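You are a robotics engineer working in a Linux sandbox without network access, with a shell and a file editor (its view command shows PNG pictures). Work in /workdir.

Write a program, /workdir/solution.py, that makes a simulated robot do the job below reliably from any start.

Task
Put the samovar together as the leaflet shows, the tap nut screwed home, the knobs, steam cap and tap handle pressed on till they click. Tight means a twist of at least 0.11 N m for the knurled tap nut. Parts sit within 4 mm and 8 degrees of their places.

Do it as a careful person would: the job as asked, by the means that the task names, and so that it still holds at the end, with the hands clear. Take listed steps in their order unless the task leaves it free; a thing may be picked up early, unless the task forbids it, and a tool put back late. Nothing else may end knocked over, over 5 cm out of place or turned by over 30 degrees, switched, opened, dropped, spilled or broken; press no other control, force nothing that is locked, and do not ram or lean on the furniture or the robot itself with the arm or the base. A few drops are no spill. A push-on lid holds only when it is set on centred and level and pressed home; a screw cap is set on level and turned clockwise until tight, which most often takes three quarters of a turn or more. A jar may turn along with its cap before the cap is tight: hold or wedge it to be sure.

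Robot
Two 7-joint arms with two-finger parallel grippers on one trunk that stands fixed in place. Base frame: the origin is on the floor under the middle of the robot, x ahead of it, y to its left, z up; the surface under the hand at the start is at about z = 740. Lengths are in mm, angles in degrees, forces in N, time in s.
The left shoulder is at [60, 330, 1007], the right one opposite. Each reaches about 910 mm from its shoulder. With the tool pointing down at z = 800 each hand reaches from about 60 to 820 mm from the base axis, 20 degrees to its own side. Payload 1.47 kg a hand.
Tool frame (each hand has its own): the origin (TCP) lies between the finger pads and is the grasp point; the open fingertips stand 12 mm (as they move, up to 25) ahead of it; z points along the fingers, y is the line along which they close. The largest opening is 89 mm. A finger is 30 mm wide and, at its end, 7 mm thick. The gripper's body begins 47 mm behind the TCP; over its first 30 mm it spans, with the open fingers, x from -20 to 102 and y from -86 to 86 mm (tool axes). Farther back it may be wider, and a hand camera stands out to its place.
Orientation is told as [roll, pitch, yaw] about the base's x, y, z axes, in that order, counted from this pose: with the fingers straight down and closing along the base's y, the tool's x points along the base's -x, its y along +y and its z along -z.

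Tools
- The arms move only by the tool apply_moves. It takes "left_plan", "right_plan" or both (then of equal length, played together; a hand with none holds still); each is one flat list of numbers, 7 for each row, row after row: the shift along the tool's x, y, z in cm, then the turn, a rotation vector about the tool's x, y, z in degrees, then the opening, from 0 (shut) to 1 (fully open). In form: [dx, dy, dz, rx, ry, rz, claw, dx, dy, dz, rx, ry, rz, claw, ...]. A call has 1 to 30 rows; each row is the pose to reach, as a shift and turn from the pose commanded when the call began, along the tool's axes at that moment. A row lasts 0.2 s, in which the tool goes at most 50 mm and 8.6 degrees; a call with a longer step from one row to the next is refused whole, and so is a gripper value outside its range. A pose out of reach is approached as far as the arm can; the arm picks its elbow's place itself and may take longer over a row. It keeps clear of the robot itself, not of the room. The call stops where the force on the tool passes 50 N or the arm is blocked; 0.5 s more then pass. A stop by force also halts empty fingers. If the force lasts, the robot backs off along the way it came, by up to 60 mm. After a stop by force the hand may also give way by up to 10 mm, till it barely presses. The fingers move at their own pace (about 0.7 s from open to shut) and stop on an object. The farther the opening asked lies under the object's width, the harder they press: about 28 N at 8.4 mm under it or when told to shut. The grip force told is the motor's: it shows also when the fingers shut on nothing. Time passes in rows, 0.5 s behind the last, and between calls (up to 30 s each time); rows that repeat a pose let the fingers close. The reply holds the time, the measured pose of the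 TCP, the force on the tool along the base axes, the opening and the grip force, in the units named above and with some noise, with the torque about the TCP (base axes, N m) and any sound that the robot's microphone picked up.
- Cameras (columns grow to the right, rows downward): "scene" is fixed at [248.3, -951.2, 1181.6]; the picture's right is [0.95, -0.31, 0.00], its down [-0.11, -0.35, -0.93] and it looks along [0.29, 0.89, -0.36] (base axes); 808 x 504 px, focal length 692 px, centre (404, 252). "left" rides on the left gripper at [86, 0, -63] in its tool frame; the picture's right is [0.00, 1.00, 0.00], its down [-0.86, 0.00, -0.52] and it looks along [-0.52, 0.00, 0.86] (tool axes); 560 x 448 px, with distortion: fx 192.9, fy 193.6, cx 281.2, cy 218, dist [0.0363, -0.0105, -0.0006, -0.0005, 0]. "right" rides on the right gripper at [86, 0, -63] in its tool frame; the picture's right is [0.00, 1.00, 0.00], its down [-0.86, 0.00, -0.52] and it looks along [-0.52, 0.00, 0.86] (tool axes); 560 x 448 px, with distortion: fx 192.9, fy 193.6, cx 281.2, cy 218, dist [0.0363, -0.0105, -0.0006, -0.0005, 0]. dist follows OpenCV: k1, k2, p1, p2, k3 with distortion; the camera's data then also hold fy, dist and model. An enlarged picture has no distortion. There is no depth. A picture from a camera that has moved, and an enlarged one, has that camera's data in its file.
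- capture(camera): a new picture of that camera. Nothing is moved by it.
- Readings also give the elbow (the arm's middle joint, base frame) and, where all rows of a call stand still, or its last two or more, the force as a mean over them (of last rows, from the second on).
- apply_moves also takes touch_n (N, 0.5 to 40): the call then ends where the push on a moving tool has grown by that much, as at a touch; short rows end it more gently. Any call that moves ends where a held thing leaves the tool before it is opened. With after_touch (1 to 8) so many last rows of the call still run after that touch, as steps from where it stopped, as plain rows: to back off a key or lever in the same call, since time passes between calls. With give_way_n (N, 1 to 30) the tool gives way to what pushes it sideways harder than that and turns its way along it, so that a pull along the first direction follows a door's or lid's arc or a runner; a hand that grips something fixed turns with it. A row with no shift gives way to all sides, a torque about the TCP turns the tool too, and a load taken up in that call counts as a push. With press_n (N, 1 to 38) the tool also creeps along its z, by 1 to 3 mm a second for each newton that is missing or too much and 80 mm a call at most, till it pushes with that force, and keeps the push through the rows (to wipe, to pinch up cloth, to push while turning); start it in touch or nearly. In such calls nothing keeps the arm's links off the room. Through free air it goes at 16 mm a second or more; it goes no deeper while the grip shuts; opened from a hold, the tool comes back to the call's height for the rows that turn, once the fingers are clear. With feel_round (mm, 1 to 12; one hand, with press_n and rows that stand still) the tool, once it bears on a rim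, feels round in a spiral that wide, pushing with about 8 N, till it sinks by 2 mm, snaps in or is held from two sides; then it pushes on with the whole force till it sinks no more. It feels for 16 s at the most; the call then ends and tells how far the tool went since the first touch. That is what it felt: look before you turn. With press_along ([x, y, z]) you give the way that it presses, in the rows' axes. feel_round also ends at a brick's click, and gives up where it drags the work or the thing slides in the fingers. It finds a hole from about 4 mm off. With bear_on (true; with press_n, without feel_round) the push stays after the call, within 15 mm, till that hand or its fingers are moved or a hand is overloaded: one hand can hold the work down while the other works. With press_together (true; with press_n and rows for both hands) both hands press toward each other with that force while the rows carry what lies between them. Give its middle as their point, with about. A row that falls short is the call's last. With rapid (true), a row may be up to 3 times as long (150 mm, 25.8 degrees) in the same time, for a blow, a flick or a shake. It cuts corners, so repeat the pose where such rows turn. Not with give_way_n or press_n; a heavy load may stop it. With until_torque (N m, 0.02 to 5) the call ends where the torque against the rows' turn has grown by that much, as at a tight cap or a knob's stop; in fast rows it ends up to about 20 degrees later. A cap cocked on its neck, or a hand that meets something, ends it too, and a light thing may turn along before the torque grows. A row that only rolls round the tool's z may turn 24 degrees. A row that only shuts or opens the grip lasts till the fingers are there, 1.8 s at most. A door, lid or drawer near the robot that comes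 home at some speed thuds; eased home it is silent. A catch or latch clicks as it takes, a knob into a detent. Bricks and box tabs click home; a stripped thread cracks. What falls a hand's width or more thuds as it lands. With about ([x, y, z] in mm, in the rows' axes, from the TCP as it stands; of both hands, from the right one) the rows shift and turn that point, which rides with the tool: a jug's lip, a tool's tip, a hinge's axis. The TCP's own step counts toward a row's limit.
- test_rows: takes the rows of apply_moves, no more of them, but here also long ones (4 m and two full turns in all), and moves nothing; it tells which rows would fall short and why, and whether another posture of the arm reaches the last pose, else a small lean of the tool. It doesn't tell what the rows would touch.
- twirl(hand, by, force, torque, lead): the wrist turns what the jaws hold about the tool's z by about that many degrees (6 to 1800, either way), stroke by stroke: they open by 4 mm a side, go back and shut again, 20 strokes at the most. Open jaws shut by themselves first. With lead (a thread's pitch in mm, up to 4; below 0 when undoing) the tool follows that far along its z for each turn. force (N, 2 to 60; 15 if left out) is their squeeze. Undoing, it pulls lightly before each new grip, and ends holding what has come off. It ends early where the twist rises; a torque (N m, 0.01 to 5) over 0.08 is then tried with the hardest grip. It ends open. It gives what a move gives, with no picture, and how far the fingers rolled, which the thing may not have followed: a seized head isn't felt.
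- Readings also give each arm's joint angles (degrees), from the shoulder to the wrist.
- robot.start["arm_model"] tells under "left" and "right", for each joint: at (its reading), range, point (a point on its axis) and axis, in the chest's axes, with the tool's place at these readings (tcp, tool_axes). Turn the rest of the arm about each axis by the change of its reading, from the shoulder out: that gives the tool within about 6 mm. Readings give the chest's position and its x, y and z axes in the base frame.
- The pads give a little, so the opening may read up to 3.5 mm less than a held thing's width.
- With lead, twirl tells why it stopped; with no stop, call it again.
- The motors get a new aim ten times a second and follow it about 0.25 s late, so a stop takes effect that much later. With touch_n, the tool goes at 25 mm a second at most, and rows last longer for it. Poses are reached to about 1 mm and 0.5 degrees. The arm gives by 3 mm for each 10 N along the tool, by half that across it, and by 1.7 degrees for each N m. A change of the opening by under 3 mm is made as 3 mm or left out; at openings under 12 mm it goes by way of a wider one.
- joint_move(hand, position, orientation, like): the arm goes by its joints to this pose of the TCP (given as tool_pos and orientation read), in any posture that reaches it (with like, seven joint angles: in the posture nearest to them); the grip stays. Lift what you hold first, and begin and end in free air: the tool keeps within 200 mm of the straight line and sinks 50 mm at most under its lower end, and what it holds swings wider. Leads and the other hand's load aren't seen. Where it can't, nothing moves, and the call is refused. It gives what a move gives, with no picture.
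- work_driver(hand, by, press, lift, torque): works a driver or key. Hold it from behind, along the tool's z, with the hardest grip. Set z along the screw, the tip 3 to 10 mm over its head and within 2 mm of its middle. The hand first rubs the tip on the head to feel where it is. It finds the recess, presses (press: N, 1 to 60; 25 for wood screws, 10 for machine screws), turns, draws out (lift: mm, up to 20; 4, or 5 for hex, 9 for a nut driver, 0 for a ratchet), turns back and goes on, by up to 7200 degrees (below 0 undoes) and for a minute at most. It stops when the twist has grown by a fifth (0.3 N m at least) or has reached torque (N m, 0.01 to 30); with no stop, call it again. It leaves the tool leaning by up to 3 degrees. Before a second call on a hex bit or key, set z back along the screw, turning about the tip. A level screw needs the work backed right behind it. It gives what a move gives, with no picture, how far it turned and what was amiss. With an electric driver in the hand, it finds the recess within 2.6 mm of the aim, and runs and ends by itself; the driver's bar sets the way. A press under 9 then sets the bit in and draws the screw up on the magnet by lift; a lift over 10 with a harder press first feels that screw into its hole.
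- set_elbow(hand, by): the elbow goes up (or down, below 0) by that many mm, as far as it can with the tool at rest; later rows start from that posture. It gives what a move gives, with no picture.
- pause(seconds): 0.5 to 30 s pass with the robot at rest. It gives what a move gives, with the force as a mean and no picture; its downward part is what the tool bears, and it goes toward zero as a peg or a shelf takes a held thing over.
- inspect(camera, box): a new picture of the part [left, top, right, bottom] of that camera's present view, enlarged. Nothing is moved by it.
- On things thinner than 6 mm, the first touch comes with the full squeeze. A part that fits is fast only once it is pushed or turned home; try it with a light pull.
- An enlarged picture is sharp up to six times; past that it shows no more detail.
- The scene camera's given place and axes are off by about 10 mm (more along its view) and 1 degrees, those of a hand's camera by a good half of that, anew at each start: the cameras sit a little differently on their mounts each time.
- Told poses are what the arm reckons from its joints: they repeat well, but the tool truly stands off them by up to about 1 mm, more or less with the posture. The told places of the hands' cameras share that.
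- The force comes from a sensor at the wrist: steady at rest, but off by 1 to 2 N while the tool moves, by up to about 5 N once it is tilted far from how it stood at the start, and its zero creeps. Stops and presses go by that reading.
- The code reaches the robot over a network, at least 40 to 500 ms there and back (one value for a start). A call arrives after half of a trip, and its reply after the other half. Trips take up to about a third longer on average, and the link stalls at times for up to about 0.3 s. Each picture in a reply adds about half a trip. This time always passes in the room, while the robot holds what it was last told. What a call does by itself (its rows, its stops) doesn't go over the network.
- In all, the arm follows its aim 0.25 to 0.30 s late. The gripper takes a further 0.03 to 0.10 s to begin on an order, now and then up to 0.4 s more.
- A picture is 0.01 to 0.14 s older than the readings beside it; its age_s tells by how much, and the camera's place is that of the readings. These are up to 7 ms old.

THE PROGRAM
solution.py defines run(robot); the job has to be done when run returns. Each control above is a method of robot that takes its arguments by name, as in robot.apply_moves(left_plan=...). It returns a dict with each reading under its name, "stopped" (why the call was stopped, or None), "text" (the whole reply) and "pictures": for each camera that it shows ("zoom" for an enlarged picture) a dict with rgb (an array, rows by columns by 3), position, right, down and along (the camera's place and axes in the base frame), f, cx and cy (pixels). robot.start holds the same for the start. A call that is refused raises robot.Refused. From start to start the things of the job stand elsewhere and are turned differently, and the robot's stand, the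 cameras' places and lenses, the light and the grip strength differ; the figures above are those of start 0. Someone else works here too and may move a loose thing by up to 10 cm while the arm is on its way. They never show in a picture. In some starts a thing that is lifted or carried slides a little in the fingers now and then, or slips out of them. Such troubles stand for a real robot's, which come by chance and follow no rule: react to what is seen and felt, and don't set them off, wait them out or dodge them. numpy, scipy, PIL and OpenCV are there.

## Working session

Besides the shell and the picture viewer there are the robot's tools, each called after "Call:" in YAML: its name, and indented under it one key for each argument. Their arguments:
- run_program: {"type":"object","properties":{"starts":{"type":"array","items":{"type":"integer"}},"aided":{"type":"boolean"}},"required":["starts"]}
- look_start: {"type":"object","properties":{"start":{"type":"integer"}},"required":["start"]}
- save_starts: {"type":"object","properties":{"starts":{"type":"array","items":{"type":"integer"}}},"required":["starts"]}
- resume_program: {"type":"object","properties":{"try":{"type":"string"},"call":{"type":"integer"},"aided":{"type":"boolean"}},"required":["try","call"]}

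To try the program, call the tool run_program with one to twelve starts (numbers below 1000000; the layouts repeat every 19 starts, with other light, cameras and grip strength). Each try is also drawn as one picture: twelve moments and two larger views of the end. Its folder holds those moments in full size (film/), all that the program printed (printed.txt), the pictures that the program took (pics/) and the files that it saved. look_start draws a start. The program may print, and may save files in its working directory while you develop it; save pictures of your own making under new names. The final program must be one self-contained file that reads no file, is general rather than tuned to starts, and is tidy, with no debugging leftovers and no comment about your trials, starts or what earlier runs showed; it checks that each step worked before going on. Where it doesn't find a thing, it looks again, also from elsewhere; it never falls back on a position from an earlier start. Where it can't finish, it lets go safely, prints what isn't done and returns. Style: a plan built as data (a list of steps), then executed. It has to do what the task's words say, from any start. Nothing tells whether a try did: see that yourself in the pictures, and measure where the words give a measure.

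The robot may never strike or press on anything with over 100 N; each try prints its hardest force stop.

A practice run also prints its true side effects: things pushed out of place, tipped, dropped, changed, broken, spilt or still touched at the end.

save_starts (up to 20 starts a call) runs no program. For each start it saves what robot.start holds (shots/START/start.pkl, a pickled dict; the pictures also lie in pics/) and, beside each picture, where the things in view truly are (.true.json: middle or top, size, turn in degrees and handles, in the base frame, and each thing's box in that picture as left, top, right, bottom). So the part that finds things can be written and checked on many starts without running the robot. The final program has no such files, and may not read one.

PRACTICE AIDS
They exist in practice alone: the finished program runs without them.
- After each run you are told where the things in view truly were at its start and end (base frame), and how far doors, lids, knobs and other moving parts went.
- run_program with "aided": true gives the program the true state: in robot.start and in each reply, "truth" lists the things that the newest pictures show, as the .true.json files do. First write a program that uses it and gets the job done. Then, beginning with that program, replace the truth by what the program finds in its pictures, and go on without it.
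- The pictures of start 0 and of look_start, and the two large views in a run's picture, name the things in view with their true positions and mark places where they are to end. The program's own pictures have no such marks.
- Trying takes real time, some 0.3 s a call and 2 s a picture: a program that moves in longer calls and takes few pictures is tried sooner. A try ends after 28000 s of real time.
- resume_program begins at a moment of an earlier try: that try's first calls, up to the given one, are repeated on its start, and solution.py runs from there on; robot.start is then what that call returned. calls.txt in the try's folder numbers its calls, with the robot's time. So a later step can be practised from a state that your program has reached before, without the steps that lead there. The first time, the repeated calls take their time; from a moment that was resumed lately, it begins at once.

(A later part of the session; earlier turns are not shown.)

```bash
cd /workdir; d=$(ls -d runs/* | tail -1); echo $d; head -80 $d/log.txt | cut -c1-230
```

```text
runs/008_start18
[1 4s r4]     r 15  [330.2, -484.8, 1077.3] [0.1, 0.0, -90.0] F [-0.1, 0.2, 0.0] Tz 0.0 w 88.8 0.1 j7 -87.3 
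[2 7s r8]     l 14  [453.7, 304.0, 1076.7] [0.2, 10.0, 40.7] F [0.0, 0.1, -0.5] Tz 0.01 w 88.8 0.1 j7 -138.6 
[4 9s r11]     l 6  [398.6, 255.9, 997.5] [-0.3, 0.0, 35.6] F [-0.2, 0.3, -0.2] Tz 0.0 w 88.8 0.1 j7 -131.7 
[9 14s r17]     l 15  [376.5, 340.9, 964.6] [-0.2, 25.1, 120.1] F [0.3, 0.1, -0.3] Tz -0.04 w 88.8 0.0 j7 -84.2 
[14 18s r24]     l 15  [442.5, 283.2, 997.3] [-0.4, -0.1, -149.4] F [-0.1, 0.0, -0.5] Tz 0.0 w 88.8 0.0 j7 29.4 
[19 23s r31]     l 14  [446.7, 213.5, 971.7] [-0.1, 19.7, -64.3] F [0.4, 0.1, 0.1] Tz 0.03 w 88.8 0.0 j7 142.6 
[23 23s r41]   search teapot [0.5  0.21 0.2  0.18] [519.76 348.24 742.57] lean 0 (array([-2.25,  2.98, -1.43]), 0, 145.0)
[23 23s r42]   search fire tube [0.69 0.69 0.29 0.29] [532.27 191.38 742.45] lean 0 (array([ 2.62,  2.47, -1.55]), 0, -94.0)
[23 23s r48]   search lid [0.71 0.19 0.19 0.1 ] [351.22 331.97 740.58] lean 0 (array([-1.75, -2.05, -3.42]), 0, -91.0)
[23 23s r49]   search crown [0.65 0.2  0.19 0.15] [340.55 179.92 741.27] lean 0 (array([ 2.5 , -3.13, -2.73]), 0, 45.0)
[24 43s r68]     l 13  [330.4, 484.8, 1076.9] [0.0, 0.1, -30.1] F [0.1, 0.0, -0.2] Tz 0.01 w 88.8 0.2 j7 113.2 
[25 46s r71]     r 11  [453.8, -304.7, 1077.4] [-0.2, 9.8, -40.7] F [0.2, 0.3, -0.2] Tz 0.01 w 88.8 0.0 j7 -121.6 
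[27 48s r74]     r 6  [385.8, -305.0, 997.2] [0.1, 0.4, -43.8] F [0.2, 0.2, -0.2] Tz 0.0 w 88.8 0.0 j7 -106.4 
[32 52s r81]     r 15  [352.6, -386.6, 964.3] [0.1, 25.0, -128.5] F [0.4, 0.1, 0.2] Tz 0.02 w 88.8 0.0 j7 -53.6 
[37 57s r86]     r 15  [425.4, -338.9, 997.1] [0.0, 0.1, 140.9] F [0.2, 0.3, 0.0] Tz 0.0 w 88.8 0.0 j7 41.5 
[42 61s r91]     r 14  [440.9, -270.4, 971.1] [0.0, 20.1, 56.4] F [0.3, 0.1, 0.2] Tz -0.02 w 88.8 0.0 j7 143.6 
[46 61s r96]   search basket [0.7  0.42 0.28 0.23] [ 506.28 -237.85  743.4 ] lean 0 (array([ 1.23, -3.02, -0.6 ]), 0, -90.0)
[46 61s r97]   search strainer [0.85 0.45 0.35 0.32] [ 504.25 -322.06  743.49] lean 0 (array([-0.77, -2.08, -0.01]), 0, -90.0)
[46 61s r98]   search drip bowl [0.84 0.66 0.27 0.26] [ 411.93 -291.2   743.5 ] lean 0 (array([ 0.92, -0.2 ,  0.  ]), 0, -2.0)
[46 61s r104]   search grip [0.62 0.61 0.57 0.56] [ 348.13 -284.6   755.09] lean 95 (array([ 2.3 ,  1.94, -1.66]), 0, -90.0)
[46 61s r110]   search grip [0.57 0.56 0.28 0.28] [ 287.87 -227.86  751.15] lean 87 (array([ 3.83,  1.54, -1.37]), 0, -90.0)
[46 61s r112]   search teapot lid [0.84 0.29 0.27 0.25] [ 502.29 -411.49  744.01] lean 0 (array([-2.72, -1.51,  0.01]), 0, -90.0)
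[46 61s r113]   search tap cone [0.73 0.73 0.35 0.34] [ 401.3  -447.53  743.33] lean 0 (array([-2.75,  1.54, -0.67]), 0, -136.0)
[46 61s r118]   search tap handle [0.73 0.72 0.34 0.32] [ 465.06 -390.49  753.82] lean 104 (array([-0.59, -0.29, -2.44]), 103, -113.0)
[46 61s r119]   search tap nut [0.93 0.93 0.23 0.23] [ 366.8  -353.61  743.42] lean 0 (array([-0.2 ,  1.38, -0.58]), 0, -112.0)
[46 61s r120]   search knob [0.84 0.78 0.62 0.43] [ 314.99 -402.98  743.16] lean 0 (array([-1.01,  3.02, -0.84]), 0, -143.0)
[46 61s r121]   search knob [0.78 0.62 0.45 0.43] [ 247.92 -259.6   738.78] lean 0 (array([ 2.91,  3.42, -1.22]), 0, -11.0)
[46 61s r122]   search steam cap [0.91 0.24 0.24 0.23] [ 358.25 -417.98  743.52] lean 0 
[46 61s r123]   see survey grip 0.65 moved [-2.15 -0.04 -0.15 -1.    0.47  1.02] at [ 345.98 -284.64  754.94] lean 94.7 err (array([ 0.1 ,  1.3 , -1.58]), 0, -90.0)
[46 61s r123]   see survey grip 0.62 moved [-3.27  0.46 -0.99 -4.65 -0.79 -1.25] at [ 284.6  -227.4   750.16] lean 86.3 err (array([ 0.52,  1.46, -1.86]), 0, -90.0)
[46 61s r123]   see survey tap handle 0.75 moved [ 1.25  0.47  0.88  2.46 -0.46  0.99] at [ 466.31 -390.03  754.7 ] lean 103.5 err (array([ 0.54,  0.07, -1.31]), 103, -113.0)
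[47 94s r148]     r 13  [404.1, -2.8, 1059.2] [0.0, 9.8, 111.0] F [0.3, 0.0, -0.1] Tz -0.01 w 88.8 0.0 j7 119.2 
[49 98s r152]     r 15  [391.0, -30.0, 1058.1] [0.3, 10.0, -158.8] F [0.0, 0.3, -0.2] Tz -0.01 w 88.8 0.1 j7 20.5 
[50 98s r159]   search body [0.78 0.16 0.11 0.09] [469.73 -28.79 738.85] lean 0 (array([-0.32,  0.49, -1.19]), 0, -88.0)
[51 106s r165]     r 0 {'seconds': 0.5} [391.0, -30.0, 1058.2] [0.3, 10.0, -158.8] F [0.1, 0.5, -0.1] Tz -0.02 w 88.8 0.0 j7 20.5 
[52 106s r166] [ 86.65  -0.76 -63.42]
[53 108s r167]     r 0 {'seconds': 0.5} [391.0, -30.0, 1058.2] [0.3, 10.0, -158.8] F [0.1, 0.6, -0.1] Tz -0.02 w 88.8 0.1 j7 20.5 
[54 108s r167] [ 86.55  -0.8  -63.34]
[55 109s r168]     r 0 {'seconds': 0.5} [391.0, -30.0, 1058.2] [0.3, 10.0, -158.8] F [-0.2, 0.6, -0.1] Tz -0.01 w 88.8 0.1 j7 20.5 
[56 109s r169] [ 86.55  -0.8  -63.34]
[57 110s r170]     r 0 {'seconds': 0.5} [391.0, -30.0, 1058.2] [0.3, 10.0, -158.8] F [-0.1, 0.3, -0.1] Tz -0.01 w 88.8 0.1 j7 20.5 
[58 110s r170] [ 86.65  -0.76 -63.42]
[58 110s r170] == state drip bowl
[58 110s r170] mounts [ -0.4    5.2  -12.7   -0.25   0.38   0.25] [ 6.11 -4.15  1.86 -0.54  0.29  0.12]
[58 110s r174]   plan drip bowl right cost 3.4 pitch 10 open 80
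[58 110s r180]   plan drip bowl left cost 3.8 pitch 10 open 80
[59 123s r190]     r 12  [404.7, -290.7, 801.4] [-0.1, 9.9, -178.4] F [-0.3, 0.3, -0.5] Tz 0.0 w 80.1 0.1 j7 8.7 
[60 123s r191]   see pick drip bowl 0.95 moved [-0.45  0.68 -0.12 -0.13 -0.06  3.35] at [ 411.06 -290.17  743.88] lean 0.2 err (array([0.04, 0.86, 0.38]), 0, -2.0)
[61 124s r192]     r 2  [403.6, -290.1, 795.1] [-0.1, 9.9, -178.4] F [-0.1, 0.3, -0.2] Tz -0.01 w 80.1 0.1 j7 8.9 
[62 126s r193]     r 2 {'touch_n': 8.0} [403.7, -290.0, 785.6] [0.1, 10.4, -178.4] F [0.2, -0.1, -0.3] Tz 0.0 w 80.1 0.1 j7 10.0 
[63 128s r195]     r 1  [403.7, -289.9, 785.8] [0.1, 10.4, -178.4] F [-0.1, 0.3, 0.0] Tz 0.01 w 57.7 27.9 j7 10.0 
[64 129s r197]     r 2  [403.6, -290.3, 800.6] [0.1, 10.4, -178.4] F [0.0, 0.4, -1.0] Tz -0.02 w 57.7 27.5 j7 9.6 
[65 133s r204]     r 17  [298.5, -35.8, 791.1] [0.1, 10.3, -134.6] F [0.2, 0.2, -1.2] Tz 0.01 w 57.7 27.8 j7 9.1 
[66 133s r205]   see see_held drip bowl 0.96 moved [-0.17 -0.26  0.02  0.23  0.1   0.  ] at [303.23 -29.87 749.16] lean 0.1 err (array([ 0.2 ,  1.12, -0.34]), 0, 41.0)
[66 133s r205]   see see_guide body 0.94 moved [-0.21 -0.75  0.47 -0.01  0.02  0.07] at [469.52 -29.55 739.32] lean 0.1 err (array([-0.51, -0.32, -0.7 ]), 0, -88.0)
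[67 135s r207]     r 3  [322.9, -38.2, 793.1] [0.1, 10.3, -134.6] F [-0.1, 0.1, -1.1] Tz 0.0 w 57.7 27.5 j7 5.4 
[68 135s r208]   see see_held drip bowl 0.94 moved [-0.03 -0.03  0.   -0.02  0.04 -0.  ] at [327.55 -32.27 751.18] lean 0.1 err (array([-0.47,  0.72, -0.32]), 0, 41.0)
[68 135s r208]   see see_guide body 0.97 moved [-0.12 -1.    0.48  0.08  0.03 -0.76] at [469.4  -30.55 739.8 ] lean 0.0 err (array([-0.6, -0.7, -0.2]), 0, -88.0)
[69 136s r210]     r 3  [322.2, -36.6, 793.0] [0.4, 9.9, -134.1] F [0.0, 0.0, -0.9] Tz 0.0 w 57.7 27.5 j7 5.7 
[70 136s r211]   see see_held drip bowl 0.96 moved [-0.    0.02  0.01  0.02 -0.02  0.  ] at [326.65 -30.91 750.83] lean 0.4 err (array([-0.33,  1.19, -0.67]), 1, 42.0)
[70 136s r211]   see see_guide body 0.96 moved [-0.02 -0.08 -0.07 -0.04 -0.02  0.02] at [469.38 -30.64 739.72] lean 0.0 err (array([-0.64, -0.76, -0.29]), 0, -88.0)
[70 136s r211]   proud 7.14
[71 138s r213]     r 3 {'touch_n': 3.0} [321.4, -36.4, 787.7] [0.4, 9.9, -134.1] F [0.1, 0.2, -0.7] Tz 0.0 w 57.7 27.5 j7 6.7 stopped in row 3 (right hand): the force on the tool changed by as much as was asked; the commanded pose
[71 138s r213]   proud 2.07
[72 155s r244]     r 4 {'press_n': 8.0, 'press_along': '.', 'feel_round': 3.0} [320.4, -38.1, 785.9] [-0.2, 10.9, -131.5] F [0.3, 1.1, 7.8] Tz -0.03 w 57.7 27.5 j7 0.3 the right tool went since the first touch: [-1.0, -1.8, -1.4]
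[73 157s r246]     r 1  [320.4, -38.3, 785.8] [-0.3, 10.9, -131.6] F [-0.3, 0.2, -0.5] Tz -0.01 w 69.2 0.0 j7 0.3 
[74 158s r247]     r 3  [318.3, -39.8, 811.4] [0.0, 10.0, -131.5] F [-0.2, 0.2, -0.7] Tz 0.0 w 69.2 0.1 j7 -2.1 
[75 158s r248]   see check drip bowl 0.96 moved [ 0.26  0.72  1.51 -0.75 -0.01  0.1 ] at [325.48 -31.79 745.59] lean 0.2 err (array([ 0.45,  0.2 , -0.91]), 0, 43.0)
[75 158s r248] == state tap cone
[75 158s r248]   plan tap cone right cost 0.8 pitch 0 open 32
[76 164s r254]     r 20  [401.9, -449.3, 826.8] [-0.1, 0.0, 156.8] F [0.0, 0.2, -0.5] Tz 0.0 w 32.5 0.0 j7 5.5 
[77 164s r255]   see pick tap cone 0.96 moved [ 1.63  0.39  0.   -0.19 -0.06 -0.05] at [ 404.42 -448.17  744.  ] lean 0.4 err (array([ 0.34,  0.97, -0.  ]), 0, -136.0)
[78 165s r256]     r 2  [404.2, -447.3, 820.6] [0.4, 0.5, 156.8] F [-0.1, 0.1, -0.6] Tz 0.0 w 32.5 0.1 j7 6.5 
[79 167s r257]     r 2 {'touch_n': 8.0} [404.3, -447.5, 798.3] [0.4, 0.5, 156.8] F [0.0, 0.3, -0.3] Tz 0.01 w 32.5 0.1 j7 5.6 
[80 168s r259]     r 1  [404.3, -447.6, 798.3] [0.4, 0.0, 156.8] F [-0.2, 0.3, -0.3] Tz 0.01 w 10.1 27.8 j7 5.5 
[81 169s r261]     r 2  [404.8, -447.9, 813.2] [0.4, 0.0, 156.8] F [-0.2, 0.6, -0.9] Tz 0.0 w 10.1 28.1 j7 6.1 
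[82 174s r268]     r 19  [351.2, -31.3, 891.0] [0.1, 0.0, -135.1] F [0.0, 0.3, -1.0] Tz 0.01 w 10.1 28.2 j7 -0.5 
[83 174s r269]   see see_held tap cone 0.8 moved [ 0.42 -0.32  0.19 -0.58 -0.5  -0.01] at [351.57 -30.44 837.21] lean 0.9 err (array([0.27, 0.73, 0.2 ]), 1, -68.0)
[83 174s r270]   see see_guide body 0.92 moved [-0.1   1.   -0.1  -0.02 -0.09  0.5 ] at [469.28 -29.64 739.63] lean 0.1 err (array([-0.85, -0.21, -0.47]), 0, -89.0)
[84 176s r271]     r 3  [351.4, -31.3, 889.0] [-0.3, -0.2, -135.1] F [0.2, 0.5, -0.6] Tz 0.01 w 10.1 27.9 j7 -0.9 
```

```bash
cd /workdir && wc -l src/*.py dev/*.py && ls runs
```

```text
  258 src/a_geometry.py
   67 src/b_parts.py
  247 src/c_vision.py
  172 src/d_search.py
  147 src/e_hand.py
   69 src/f_plan.py
  132 src/g_bench.py
   87 src/h_grasp.py
  177 src/i_job.py
   80 dev/debug.py
   19 dev/dv.py
    8 dev/main.py
   72 dev/meas.py
   18 dev/prof0.py
   31 dev/xlib.py
 1584 total
002_start13
004_start18
005_start16
005_start18
006_start12
006_start18
007_start18
008_start18
```

```bash
cd /workdir && cat src/a_geometry.py src/b_parts.py src/c_vision.py
```

```text
"""Put the samovar together as the leaflet shows.

The parts are described as turned shapes.  Their edges are fitted to the hand cameras' pictures,
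on the trays, in the fingers and on the samovar.  PLAN lists the leaflet's steps; each is picked,
carried, seated and checked before the next begins.  Lengths are in mm, angles in degrees.
"""
from dataclasses import dataclass, field
from itertools import product

import cv2
import numpy as np
from scipy.optimize import least_squares
from scipy.spatial.transform import Rotation

TABLE_Z = 740.0
TRAY_FLOOR = 4.0
FULL_OPENING = 88.8
EX, EY, EZ = np.eye(3)


# ---------------------------------------------------------------- poses

def unit(v):
    return v / np.maximum(np.linalg.norm(v, axis=-1, keepdims=True), 1e-9)


def turn(axis, degrees):
    return cv2.Rodrigues(np.radians(np.asarray(axis, float) * degrees))[0]


def rotvec(rotation):
    return Rotation.from_matrix(rotation).as_rotvec(degrees=True)


def angle_between(a, b):
    return float(np.degrees(np.arctan2(np.linalg.norm(np.cross(a, b)), np.dot(a, b))))


def swing(a, b):
    """The shortest rotation that takes direction a to direction b."""
    axis = np.cross(a, b)
    return turn(unit(axis) if np.linalg.norm(axis) > 1e-9 else EX, angle_between(a, b))


def heading(v):
    return float(np.degrees(np.arctan2(v[1], v[0])))


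def wrapped(degrees):
    return (degrees + 180.0) % 360.0 - 180.0


def pose(position=(0, 0, 0), rotation=None):
    matrix = np.eye(4)
    matrix[:3, 3] = position
    if rotation is not None:
        matrix[:3, :3] = rotation
    return matrix


def inverse(frame):
    return pose(-frame[:3, :3].T @ frame[:3, 3], frame[:3, :3].T)


def carry(frame, points):
    return np.asarray(points, float) @ frame[:3, :3].T + frame[:3, 3]


def local(frame, points):
    return (np.asarray(points, float) - frame[:3, 3]) @ frame[:3, :3]


def shifted(frame, shift):
    return pose(frame[:3, 3] + shift, frame[:3, :3])


def nudged(frame, step):
    """The frame shifted by step[:3] and turned about its own origin by the vector step[3:]."""
    return pose(frame[:3, 3] + step[:3], turn(step[3:], 1.0) @ frame[:3, :3])


def difference(frame, origin):
    return np.r_[frame[:3, 3] - origin[:3, 3], rotvec(frame[:3, :3] @ origin[:3, :3].T)]


# ---------------------------------------------------------------- shapes

class Lathe:
    """A solid of revolution.  Its closed profile of (radius, height) runs up the outside."""

    def __init__(self, profile, colour, at=(0, 0, 0), axis=EZ, crease=24.0, drawn=True):
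        self.colour, self.crease, self.drawn = colour, crease, drawn
        self.frame = pose(at, swing(EZ, unit(np.asarray(axis, float))))
        self.start = np.array(profile, float)
        self.run = np.roll(self.start, -1, axis=0) - self.start
        self.length = np.linalg.norm(self.run, axis=1)
        self.normal = unit(self.run[:, ::-1] * [1, -1])
        self.real = 2 * self.start[:, 0] + self.run[:, 0] > 0
        before = np.roll(self.normal, 1, axis=0)
        self.bend = np.degrees(np.arctan2(
            before[:, 0] * self.normal[:, 1] - before[:, 1] * self.normal[:, 0],
            (before * self.normal).sum(1)))
        self.middle = (self.start[:, 1].min() + self.start[:, 1].max()) / 2
        self.reach = np.linalg.norm(self.start - [0, self.middle], axis=1).max()

    @staticmethod
    def spun(flat, azimuth):
        radius, height, azimuth = np.broadcast_arrays(flat[..., 0], flat[..., 1], azimuth)
        return np.stack([radius * np.cos(azimuth), radius * np.sin(azimuth), height], -1)

    def edges(self, eye, spacing):
        """Points, tangents and an outline flag along the outlines and creases that face the eye."""
        away, azimuth = np.hypot(eye[0], eye[1]), np.arctan2(eye[1], eye[0])
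        gain = self.normal[:, 0] * away
        bias = (self.normal * ([0, eye[2]] - self.start)).sum(1)
        found = [np.zeros((0, 7))]
        for i, corner in enumerate(self.start):
            if corner[0] > 0:
                around = np.linspace(0, 2 * np.pi, int(max(10, 6.3 * corner[0] / spacing)), False)
                facing = [gain[k] * np.cos(around) + bias[k] > 0 for k in (i - 1, i)]
                outline = (facing[0] ^ facing[1]) & (self.bend[i] > 0)
                keep = outline | (facing[0] & facing[1] & (abs(self.bend[i]) > self.crease))
                around = around[keep] + azimuth
                found.append(np.c_[self.spun(corner, around),
                                   self.spun(EX[:2], around + np.pi / 2), outline[keep]])
            if self.real[i] and abs(bias[i]) < abs(gain[i]):
                count = int(max(1, self.length[i] / spacing))
                flat = corner + np.outer((np.arange(count) + 0.5) / count, self.run[i])
                for side in (-1, 1):
                    around = azimuth + side * np.arccos(-bias[i] / gain[i])
                    tangent = self.spun(self.run[i] / self.length[i], np.full(count, around))
                    found.append(np.c_[self.spun(flat, around), tangent, np.ones(count)])
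        found = np.vstack(found)
        return found[:, :3], found[:, 3:6], found[:, 6] > 0

    def hides(self, eye, points):
        """Whether the solid lies between the eye and each point."""
        rays = unit(eye - points)
        hidden = np.linalg.norm(np.cross(EZ * self.middle - points, rays), axis=1) < self.reach
        p, d = points[hidden], rays[hidden]
        start, run, normal = self.start[self.real], self.run[self.real], self.normal[self.real]
        level = (normal * start).sum(1) - np.outer(p[:, 2], normal[:, 1])
        slope = -np.outer(d[:, 2], normal[:, 1])
        square = normal[:, 0] ** 2
        a = np.outer((d[:, :2] ** 2).sum(1), square) - slope ** 2
        b = np.outer((p[:, :2] * d[:, :2]).sum(1), square) - level * slope
        c = np.outer((p[:, :2] ** 2).sum(1), square) - level ** 2
        a[np.abs(a) < 1e-12] = 1e-12
        discriminant = b * b - a * c
        root = np.sqrt(np.maximum(discriminant, 0))
        distance = np.linalg.norm(eye - p, axis=1)[:, None]
        hit = np.zeros(len(p), bool)
        for t in ((-b - root) / a, (-b + root) / a):
            radial = np.hypot(p[:, :1] + t * d[:, :1], p[:, 1:2] + t * d[:, 1:2]) - start[:, 0]
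            axial = p[:, 2:] + t * d[:, 2:] - start[:, 1]
            along = (radial * run[:, 0] + axial * run[:, 1]) / (run ** 2).sum(1)
            off = np.abs(radial * normal[:, 0] + axial * normal[:, 1])
            hit |= ((t > 0.8) & (t < distance) & (along >= 0) & (along <= 1) & (off < 0.01)).any(1)
        hidden[hidden] = hit
        return hidden

    def skin(self, spacing):
        """Points and normals spread evenly over the surface."""
        points, normals = [], []
        for i in np.flatnonzero(self.real):
            count = int(np.ceil(self.length[i] / spacing))
            for flat in self.start[i] + np.outer((np.arange(count) + 0.5) / count, self.run[i]):
                around = np.linspace(0, 2 * np.pi, int(max(4, 6.3 * flat[0] / spacing)), False)
                points.append(self.spun(flat, around + i))
                normals.append(self.spun(self.normal[i], around + i))
        return carry(self.frame, np.vstack(points)), np.vstack(normals) @ self.frame[:3, :3].T

    def corners(self, spacing):
        """Points round each convex corner of the profile."""
        return carry(self.frame, np.vstack([
            self.spun(flat, np.linspace(0, 2 * np.pi, 4 * int(3 + 1.3 * flat[0] / spacing), False))
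            for flat in self.start[(self.bend > 0) & (self.start[:, 0] > 0)]]))


def rod(a, b, radius, colour, drawn=True):
    axis = np.subtract(b, a)
    length = np.linalg.norm(axis)
    return Lathe([(0, 0), (radius, 0), (radius, length), (0, length)], colour, a, axis, drawn=drawn)


def torus(at, axis, radius, thickness, colour):
    around = np.linspace(0, 2 * np.pi, 12, False)
    return Lathe(np.c_[radius + thickness * np.cos(around), thickness * np.sin(around)],
                 colour, at, axis, crease=90.0)


class Shape:
    """A part's shape: lathes in the part's own frame, whose origin is the middle of its foot."""

    def __init__(self, *lathes):
        self.lathes = lathes
        corners = np.vstack([lathe.corners(5.0) for lathe in lathes])
        self.height = corners[:, 2].max()
        self.centre = EZ * self.height / 2
        self.radius = np.linalg.norm(corners - self.centre, axis=1).max()
        skins = [lathe.skin(np.clip(self.radius / 7, 2.5, 7.0)) for lathe in lathes]
        self.skin, self.normals = (np.vstack(parts) for parts in zip(*skins))
        self.colours = np.repeat([lathe.colour for lathe in lathes], [len(s[0]) for s in skins])
        self.cloud = np.vstack([corners, self.skin])

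    def hides(self, eye, points):
        hidden = np.zeros(len(points), bool)
        for lathe in self.lathes:
            hidden[~hidden] = lathe.hides(local(lathe.frame, eye), local(lathe.frame, points[~hidden]))
        return hidden

    def edges(self, eye, spacing):
        found = []
        for lathe in self.lathes:
            if lathe.drawn:
                points, tangents, outline = lathe.edges(local(lathe.frame, eye), spacing)
                found.append((carry(lathe.frame, points), tangents @ lathe.frame[:3, :3].T, outline))
        return [np.concatenate(parts) for parts in zip(*found)]


def tip_ahead(opening):
    """How far the fingertips stand ahead of the TCP: they swing on links 55 mm long."""
    return float(np.sqrt(55.0 ** 2 - (opening / 2 - 9.0) ** 2) - 30.0)


def hand_boxes(opening):
    """The hand as boxes (low corner, high corner) in the tool frame; the pads come first."""
    y, tip = opening / 2, tip_ahead(opening)
    finger = [((-15.5, y, tip - 38), (15.5, y + 6.5, tip)),
              ((-8, y, tip - 52), (8, y + 12.5, tip - 8)),
              ((-15, min(y + 4, 40), -47), (15, y + 17, tip - 40)),
              ((-8, y + 10, -50), (8, y + 32, tip - 52)),
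              ((-7, 30, -85), (7, min(y + 51, 86), tip - 59 - min(opening / 3, 10)))]
    boxes = []
    for low, high in finger:
        boxes += [(low, high), ((low[0], -high[1], low[2]), (high[0], -low[1], high[2]))]
    boxes += [((-21, -49, -85), (21, 49, -47)), ((-30, -25, -85), (30, 25, -47)),
              ((-37, -48, -180), (37, 48, -85)), ((-56, -17, -118), (-30, 17, -82)),
              ((72, -15, -100), (109, 15, -62)), ((30, -10, -125), (88, 10, -85)),
              ((-55, -55, -290), (55, 55, -180))]
    return np.array(boxes, float)


def needed_lift(tool, boxes, cloud, margin):
    """How far the tool has to rise till its boxes keep the margin from the cloud, and from then on."""
    points = local(tool, cloud[np.linalg.norm(cloud[:, :2] - tool[:2, 3], axis=1) < 320])
    down, lift = 1e-9 - tool[2, :3], -np.inf
    for low, high in boxes + [[-margin], [margin]]:
        first, second = (low - points) / down, (high - points) / down
        enter, leave = np.minimum(first, second).max(1), np.maximum(first, second).min(1)
        lift = leave[enter < leave].max(initial=lift)
    return lift


def lowest(tool, boxes):
    return tool[2, 3] + (boxes * tool[2, :3]).min(1).sum(1).min()


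# ---------------------------------------------------------------- the parts

BRASS, COPPER, BLACK, PALE = range(4)

# Places on the body, whose tap points along its -y, and on the lid, whose vent does too.
RING_AT = np.array([0.0, -143.0, 0.0])
TAP_AT = np.array([0.0, -118.3, 0.0])
FORK_X, FORK_Y, FORK_Z = 104.2, 27.0, 131.0
PIN_X, VENT_Y, BOSS_Z = 52.0, -50.0, 12.0


def chain(points, radius, colour):
    return [rod(a, b, radius, colour) for a, b in zip(points, points[1:])]


def fork(side, y):
    return [rod((side * 64, y, 125), (side * 112, y, 125), 2.8, BRASS, drawn=False),
            *[rod((side * x, y, 128), (side * x, y, 137), 1.9, BRASS) for x in (FORK_X - 6, FORK_X + 6)]]


def stud(at, boss, radius, top):
    return Lathe([(0, 9), (boss, 9), (boss, BOSS_Z), (radius, BOSS_Z), (radius, top - 0.8),
                  (radius - 0.8, top), (0, top)], BRASS, at)


SHAPES = {
    "body": Shape(
        Lathe([(0, 5), (46, 5), (46, 11), (27, 21), (27, 36.4), (44.9, 44.7), (60.5, 60.9), (68.1, 74.9),
               (71.7, 93.8), (71.6, 111), (70.5, 126), (66.2, 150), (63, 150), (68.5, 110), (66, 80),
               (57, 62), (43, 48), (26, 46), (26, 59), (24, 59), (22, 55), (22, 46), (0, 46)],
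              BRASS, crease=40.0),
        Lathe([(0, 43.5), (4.4, 43.5), (5.4, 57.6), (10, 62), (10, 88), (8, 88), (7, 87), (7, 66), (0, 66)],
              BRASS, TAP_AT),
        Lathe([(22.8, 4), (25.2, 4), (25.2, 7.2), (23, 7.2)], BRASS, RING_AT),
        rod((0, -66, 73.5), (0, -110, 73.5), 6, BRASS),
        *[rod((0, y, 0), (0, y, 4), radius, BRASS, drawn=False) for y, radius in ((0, 70), (-80, 55), (-141, 44))],
        *[lathe for side, y in product((-1, 1), (-FORK_Y, FORK_Y)) for lathe in fork(side, y)]),
    "drip bowl": Shape(Lathe([(0, 0), (21.5, 0), (22, 5), (27.9, 13.7), (29, 27), (27, 27), (26.3, 14.7),
                              (20, 5), (0, 5)], COPPER, crease=35.0)),
    "tap cone": Shape(Lathe([(0, 0), (5, 0), (6.5, 1.5), (6.5, 22), (5, 22), (5, 45), (4, 46), (0, 46)], PALE)),
    "tap nut": Shape(Lathe([(10.5, 0), (13.5, 0), (13.5, 12), (5.5, 12), (5.5, 9), (10.5, 9)], BRASS)),
    "tap handle": Shape(Lathe([(0, 13), (5.2, 13), (5.2, 0), (8.5, 0), (8.5, 16), (0, 16)], BRASS),
                        torus((0, 0, 27), EY, 12.8, 3.1, BRASS)),
    "grip": Shape(Lathe([(0, 8), (7, 8), (8.7, 10.5), (9, 31), (8.7, 51.5), (7, 54), (0, 54)], COPPER),
                  rod((0, 0, 0), (0, 0, 8), 3, PALE), rod((0, 0, 54), (0, 0, 62), 3, PALE)),
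    "fire tube": Shape(Lathe([(18.5, 0), (21, 0), (21, 140), (18.5, 140)], COPPER)),
    "basket": Shape(Lathe([(0, 0), (17.5, 0), (17.5, 35), (15.5, 35), (15.5, 3), (3, 3), (3, 62), (6.4, 64),
                           (6.4, 74), (4.4, 76), (0, 76)], BLACK)),
    "lid": Shape(Lathe([(22, 0), (62, 0), (62, 5), (68, 5), (68, 8.7), (26, 16), (26, 30), (22, 30)], BRASS),
                 stud((-PIN_X, 0, 0), 7, 2.8, 22), stud((PIN_X, 0, 0), 7, 2.8, 22),
                 stud((0, VENT_Y, 0), 8.5, 5.2, 20)),
    "steam cap": Shape(Lathe([(0, 9), (5.4, 9), (5.4, 0), (8.5, 0), (8.5, 10), (5, 14), (0, 14)], COPPER)),
    "knob": Shape(Lathe([(0, 11), (3, 11), (3, 0), (7, 0), (7, 5.5), (10, 11), (10, 18), (6, 22), (0, 22)], BLACK)),
    "crown": Shape(Lathe([(22, 0), (25, 0), (25, 17.5), (36, 28), (36, 39.5), (38, 42), (35.5, 42), (33, 32),
                          (22, 32), (22, 17), (17, 14), (17, 10), (22, 10)], BRASS)),
    "teapot": Shape(
        Lathe([(0, 0), (30, 0), (30, 6), (40, 15.8), (43.7, 28), (42.2, 39.4), (35.4, 51.9), (27, 59),
               (27, 70), (23.5, 70), (23.5, 58), (40, 28), (0, 4)], PALE, crease=50.0),
        *chain([(40, 0, 21), (56, 0, 32), (62, 0, 50), (70, 0, 61)], 5.0, PALE),
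        *chain([(-34, 0, 51), (-57, 0, 53), (-68, 0, 40), (-62, 0, 23), (-38, 0, 14)], 4.3, PALE)),
    "strainer": Shape(Lathe([(0, 0), (19.2, 0), (22.5, 36), (26.5, 36), (26.5, 45), (22, 45), (20.4, 44), (18, 3),
                             (0, 3)], PALE, crease=40.0)),
    "teapot lid": Shape(Lathe([(0, 0), (19.3, 0), (19.3, 6), (26, 6), (26, 8.7), (5, 15.2), (8.3, 22),
                               (8.2, 26.3), (4.5, 30), (0, 30)], PALE, crease=60.0)),
}


# ---------------------------------------------------------------- seeing

BINS = 8


@dataclass(eq=False)
class Thing:
    name: str
    shape: Shape
    frame: np.ndarray = None
    seated: bool = False

    @property
    def centre(self):
        return carry(self.frame, self.shape.centre)

    @property
    def lean(self):
        return angle_between(self.frame[:3, 2], EZ)

    def at(self, frame):
        return Thing(self.name, self.shape, frame)


def told_camera(picture):
    u, _, v = np.linalg.svd(np.transpose([picture["right"], picture["down"], picture["along"]]))
    return pose(picture["position"], u @ v)


@dataclass(eq=False)
class Mount:
    """A hand camera's told place on the tool, and its true place relative to the told one."""
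    told: np.ndarray
    error: np.ndarray = field(default_factory=pose)
    balance: np.ndarray = field(default_factory=lambda: np.ones(3))


def stitched(pictures):
    """One picture out of several enlarged ones that were taken from the same place."""
    f = float(np.mean([picture["f"] for picture in pictures]))
    spans = np.array([(np.array([(0, 0), p["rgb"].shape[1::-1]]) - [p["cx"], p["cy"]]) * f / p["f"]
                      for p in pictures])
    low = spans[:, 0].min(0) + 8
    size = tuple((spans[:, 1].max(0) - 8 - low).astype(int))
    total = weight = 1e-9
    for picture, span in zip(pictures, spans):
        scale = f / picture["f"]
        warp = np.c_[np.eye(2) * scale, span[0] - low + (scale - 1) / 2]
        share = np.outer(*[np.bartlett(n) + 1e-3 for n in picture["rgb"].shape[:2]]).astype(np.float32)
        rgb, share = (cv2.warpAffine(image, warp, size, flags=cv2.INTER_CUBIC, borderMode=cv2.BORDER_REPLICATE)
                      for image in (np.ascontiguousarray(picture["rgb"]), share))
        total, weight = total + rgb * share[..., None] ** 2, weight + share[..., None] ** 2
    return {**pictures[-1], "rgb": np.rint(total / weight), "f": f, "cx": -low[0], "cy": -low[1]}


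class View:
    """An enlarged picture of a hand camera."""

    def __init__(self, picture, mount, opening):
        self.rgb = np.ascontiguousarray(picture["rgb"], np.uint8)
        self.size = np.array(self.rgb.shape[1::-1])
        self.f = float(picture["f"])
        self.middle = np.array([picture["cx"], picture["cy"]]) - 0.5
        self.told, self.mount, self.opening = told_camera(picture), mount, opening
        self.wobble = np.zeros(6)
        self.tones = cv2.GaussianBlur(5 * (self.rgb + np.float32(10)) ** 0.7, (0, 0), 0.9)
        self._edge_distances = self._colours = None

    @property
    def tool(self):
        return self.told @ inverse(self.mount.told)

    @property
    def camera(self):
        return nudged(self.told @ self.mount.error, self.wobble)

    @property
    def eye(self):
        return self.camera[:3, 3]

    def pixels(self, points):
        seen = local(self.camera, points)
        return self.middle + self.f * seen[..., :2] / np.maximum(seen[..., 2:], 1e-3)

    def rays(self, pixels):
        flat = (np.asarray(pixels, float) - self.middle) / self.f
        return np.concatenate([flat, np.ones_like(flat[..., :1])], -1) @ self.camera[:3, :3].T

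    def on_level(self, pixels, height):
        rays, eye = self.rays(pixels), self.eye
        return eye + rays * (height - eye[2]) / np.minimum(rays[..., 2:], -1e-3)

    def holds(self, pixels, border=3):
        return ((pixels >= border) & (pixels < self.size - 1 - border)).all(-1)

    def scale(self, point):
        """Pixels to the mm at that point."""
        return self.f / max(local(self.camera, point)[2], 20.0)

    def behind_hand(self, points):
        eye = local(self.tool, self.eye)
        rays = (local(self.tool, points) - eye)[:, None, None] + 1e-9
        crossings = (hand_boxes(self.opening)[:12] + [[-1.5], [1.5]] - eye) / rays
        enter, leave = crossings.min(2).max(2), crossings.max(2).min(2)
        return ((enter < leave) & (enter < 1) & (leave > 0)).any(1)

    def sees(self, points, things):
        """Whether each point is in the picture, hidden neither by the hand nor by the things."""
        clear, eye = self.holds(self.pixels(points)), self.eye
        clear[clear] = ~self.behind_hand(points[clear])
        rays = unit(points - eye)
        for thing in things:
            near = clear & (np.linalg.norm(np.cross(thing.centre - eye, rays), axis=1) < thing.shape.radius)
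            if near.any():
                clear[near] = ~thing.shape.hides(local(thing.frame, eye), local(thing.frame, points[near]))
        return clear

    def edges_of(self, thing, others=(), spacing=6.0):
        """The thing's visible edge points, and the edges' normals in the picture."""
        spacing = np.clip(spacing / self.scale(thing.centre), thing.shape.radius / 60, thing.shape.radius / 6)
        points, tangents, outline = thing.shape.edges(local(thing.frame, self.eye), spacing)
        points, tangents = carry(thing.frame, points), tangents @ thing.frame[:3, :3].T
        clear = self.sees(points, [thing] + [other for other in others if other is not thing])
        along = unit(self.pixels(points[clear] + 0.1 * tangents[clear]) - self.pixels(points[clear]))
        return points[clear], along[:, ::-1] * [1, -1], outline[clear]

    def sample(self, image, pixels):
        return cv2.remap(image, pixels.astype(np.float32), None, cv2.INTER_LINEAR,
                         borderMode=cv2.BORDER_REPLICATE)

    def steps_across(self, pixels, normals, reach):
        """The three strongest steps in tone along each normal: their offsets and their weights."""
        offsets = np.arange(-reach - 2, reach + 3)
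        line = pixels[:, None] + offsets[:, None] * normals[:, None]
        aside = (normals[:, ::-1] * [1, -1])[:, None]
        tones = sum(self.sample(self.tones, line + k * aside) for k in (-1.5, 0, 1.5)) / 3
        slope = np.linalg.norm(tones[:, 2:] - tones[:, :-2], axis=2) / 2
        before, here, after = slope[:, :-2], slope[:, 1:-1], slope[:, 2:]
        peaks = np.where((here >= before) & (here > after) & (here > 1.2), here, 0)
        fine = offsets[2:-2] + 0.5 * (after - before) / np.maximum(2 * here - before - after, 1e-6)
        best = np.argsort(-peaks, axis=1)[:, :3]
        strength = np.take_along_axis(peaks, best, 1)
        return (np.where(strength > 0, np.take_along_axis(fine, best, 1), 1e4),
                strength ** 2 / (strength ** 2 + 4.0 ** 2))

    @property
    def edge_distances(self):
        """For each direction, the distance to the nearest edge that runs so, in quarter pixels."""
        if self._edge_distances is None:
            tones = cv2.GaussianBlur(self.tones, (0, 0), 0.7)
            dx, dy = (cv2.Sobel(tones, cv2.CV_32F, k, 1 - k) for k in (1, 0))
            channel = np.argmax(dx * dx + dy * dy, axis=2)[..., None]
            dx, dy = (np.take_along_axis(d, channel, 2)[..., 0] for d in (dx, dy))
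            low = max(9.0, 2.0 * np.percentile(np.hypot(dx, dy), 40))
            edges = cv2.Canny((4 * dx).astype(np.int16), (4 * dy).astype(np.int16),
                              4 * low, 8 * low, L2gradient=True) > 0
            direction = np.arctan2(dy, dx) / np.pi * BINS
            maps = []
            for k in range(BINS):
                alike = edges & (np.abs((direction - k + BINS / 2) % BINS - BINS / 2) < 1.0)
                distance = cv2.distanceTransform((~alike).astype(np.uint8), cv2.DIST_L2, 3)
                maps.append(np.minimum(distance, 63).astype(np.float32) * 4)
            self._edge_distances = np.array(maps).astype(np.uint8)
        return self._edge_distances

    def colour_distance(self, points, colour):
        """How many pixels each point lies from a patch of that colour."""
        if self._colours is None:
            smooth = cv2.GaussianBlur(self.rgb.astype(np.float32), (0, 0), 1.0) * self.mount.balance
            hue, saturation, value = cv2.split(cv2.cvtColor(smooth.astype(np.float32), cv2.COLOR_RGB2HSV))
            hue, chroma = wrapped(hue), saturation * value
            masks = {BRASS: (hue < 85) & (chroma > 12) & (((hue > 36) & (saturation > 0.25))
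                                                          | ((hue > 12) & (saturation > 0.68))),
                     COPPER: (hue > -25) & (chroma > 10) & (((hue < 21) & (saturation > 0.2))
                                                            | ((hue < 30) & (saturation > 0.55))),
                     BLACK: (value < 120) & (chroma < 14 + 0.15 * value),
                     PALE: (value > 50) & (saturation < 0.25)}
            self._colours = np.array([
                np.minimum(cv2.distanceTransform(1 - cv2.medianBlur(masks[k].astype(np.uint8), 3),
                                                 cv2.DIST_L2, 3), 255) for k in sorted(masks)], np.uint8)
        pixels = np.rint(np.clip(self.pixels(points), 0, self.size - 1)).astype(int)
        return self._colours[colour, pixels[:, 1], pixels[:, 0]]

    def edge_support(self, points, normals, slack):
        """How well each edge point lies on an edge of the picture, from 0 to 1."""
        pixels = np.rint(np.clip(self.pixels(points), 0, self.size - 1)).astype(int)
        direction = np.rint(np.arctan2(normals[:, 1], normals[:, 0]) / np.pi * BINS).astype(int) % BINS
        falloff = np.exp(-0.5 * (np.arange(256, dtype=np.float32) / 4 / slack) ** 2)
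        return falloff[self.edge_distances[direction, pixels[..., 1], pixels[..., 0]]]


def edge_rows(view, points, normals, pivot):
    """How far the edge points move across their edges, in pixels, per mm and degree of the thing."""
    camera = view.camera
    seen = local(camera, points)
    pull = np.c_[normals, -(normals * seen[:, :2]).sum(1) / seen[:, 2]] * view.f / seen[:, 2:]
    pull = pull @ camera[:3, :3].T
    return np.c_[pull, np.radians(np.cross(points - pivot, pull))]


def fit(things, views, spreads, others=(), reaches=(2.0, 1.0, 0.5), mount=None):
    """Move the things until their edges lie on those in the views.

    spreads tells for each thing how far it may be from where it is now: along and about the base's
    axes.  With a mount, that camera's true place is fitted along with them.
    """
    expected = [thing.frame for thing in things]
    slack = np.concatenate([*spreads, *[[0.3] * 3 + [0.04] * 3 if mount else [1e-3] * 6] * len(views),
                            [8.0] * 3 + [0.8] * 3 if mount else [1e-3] * 6])
    for reach in reaches:
        matches = []
        for (i, thing), (j, view) in product(enumerate(things), enumerate(views)):
            points, normals, _ = view.edges_of(thing, [*things, *others])
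            if len(points) > 8:
                span = int(np.clip(reach * view.scale(thing.centre), 2, 40))
                pixels = view.pixels(points)
                offsets, weights = view.steps_across(pixels, normals, span)
                matches.append((i, j, local(thing.frame, points), normals, span,
                                (pixels * normals).sum(1)[:, None] + offsets, weights))
        for _ in range(4):
            normal = np.diag(slack ** -2.0)
            drift = np.concatenate([*[difference(t.frame, e) for t, e in zip(things, expected)],
                                    *[view.wobble * bool(mount) for view in views],
                                    difference(mount.error, pose()) if mount else np.zeros(6)])
            push = -drift / slack ** 2
            for i, j, own, normals, span, found, weights in matches:
                thing, view = things[i], views[j]
                points = carry(thing.frame, own)
                misses = found - (view.pixels(points) * normals).sum(1)[:, None]
                trust = weights / (1 + (misses / (0.5 + span / 3)) ** 2) ** 2
                miss = np.take_along_axis(misses, trust.argmax(1)[:, None], 1)[:, 0]
                moved = -edge_rows(view, points, normals, view.eye)
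                rows = np.c_[edge_rows(view, points, normals, thing.frame[:3, 3]), moved,
                             moved @ np.kron(np.eye(2), view.told[:3, :3])]
                where = (6 * np.array([[i], [len(things) + j], [len(things) + len(views)]]) + range(6)).ravel()
                weighted = rows.T * trust.max(1) / (1.0 + (span / 4) ** 2)
                normal[np.ix_(where, where)] += weighted @ rows
                push[where] += weighted @ miss
            steps = np.linalg.solve(normal, push).reshape(-1, 6)
            for thing, step in zip(things, steps):
                thing.frame = nudged(thing.frame, step)
            if mount:
                for view, step in zip(views, steps[len(things):]):
                    view.wobble = view.wobble + step
                mount.error = nudged(mount.error, steps[-1])
```

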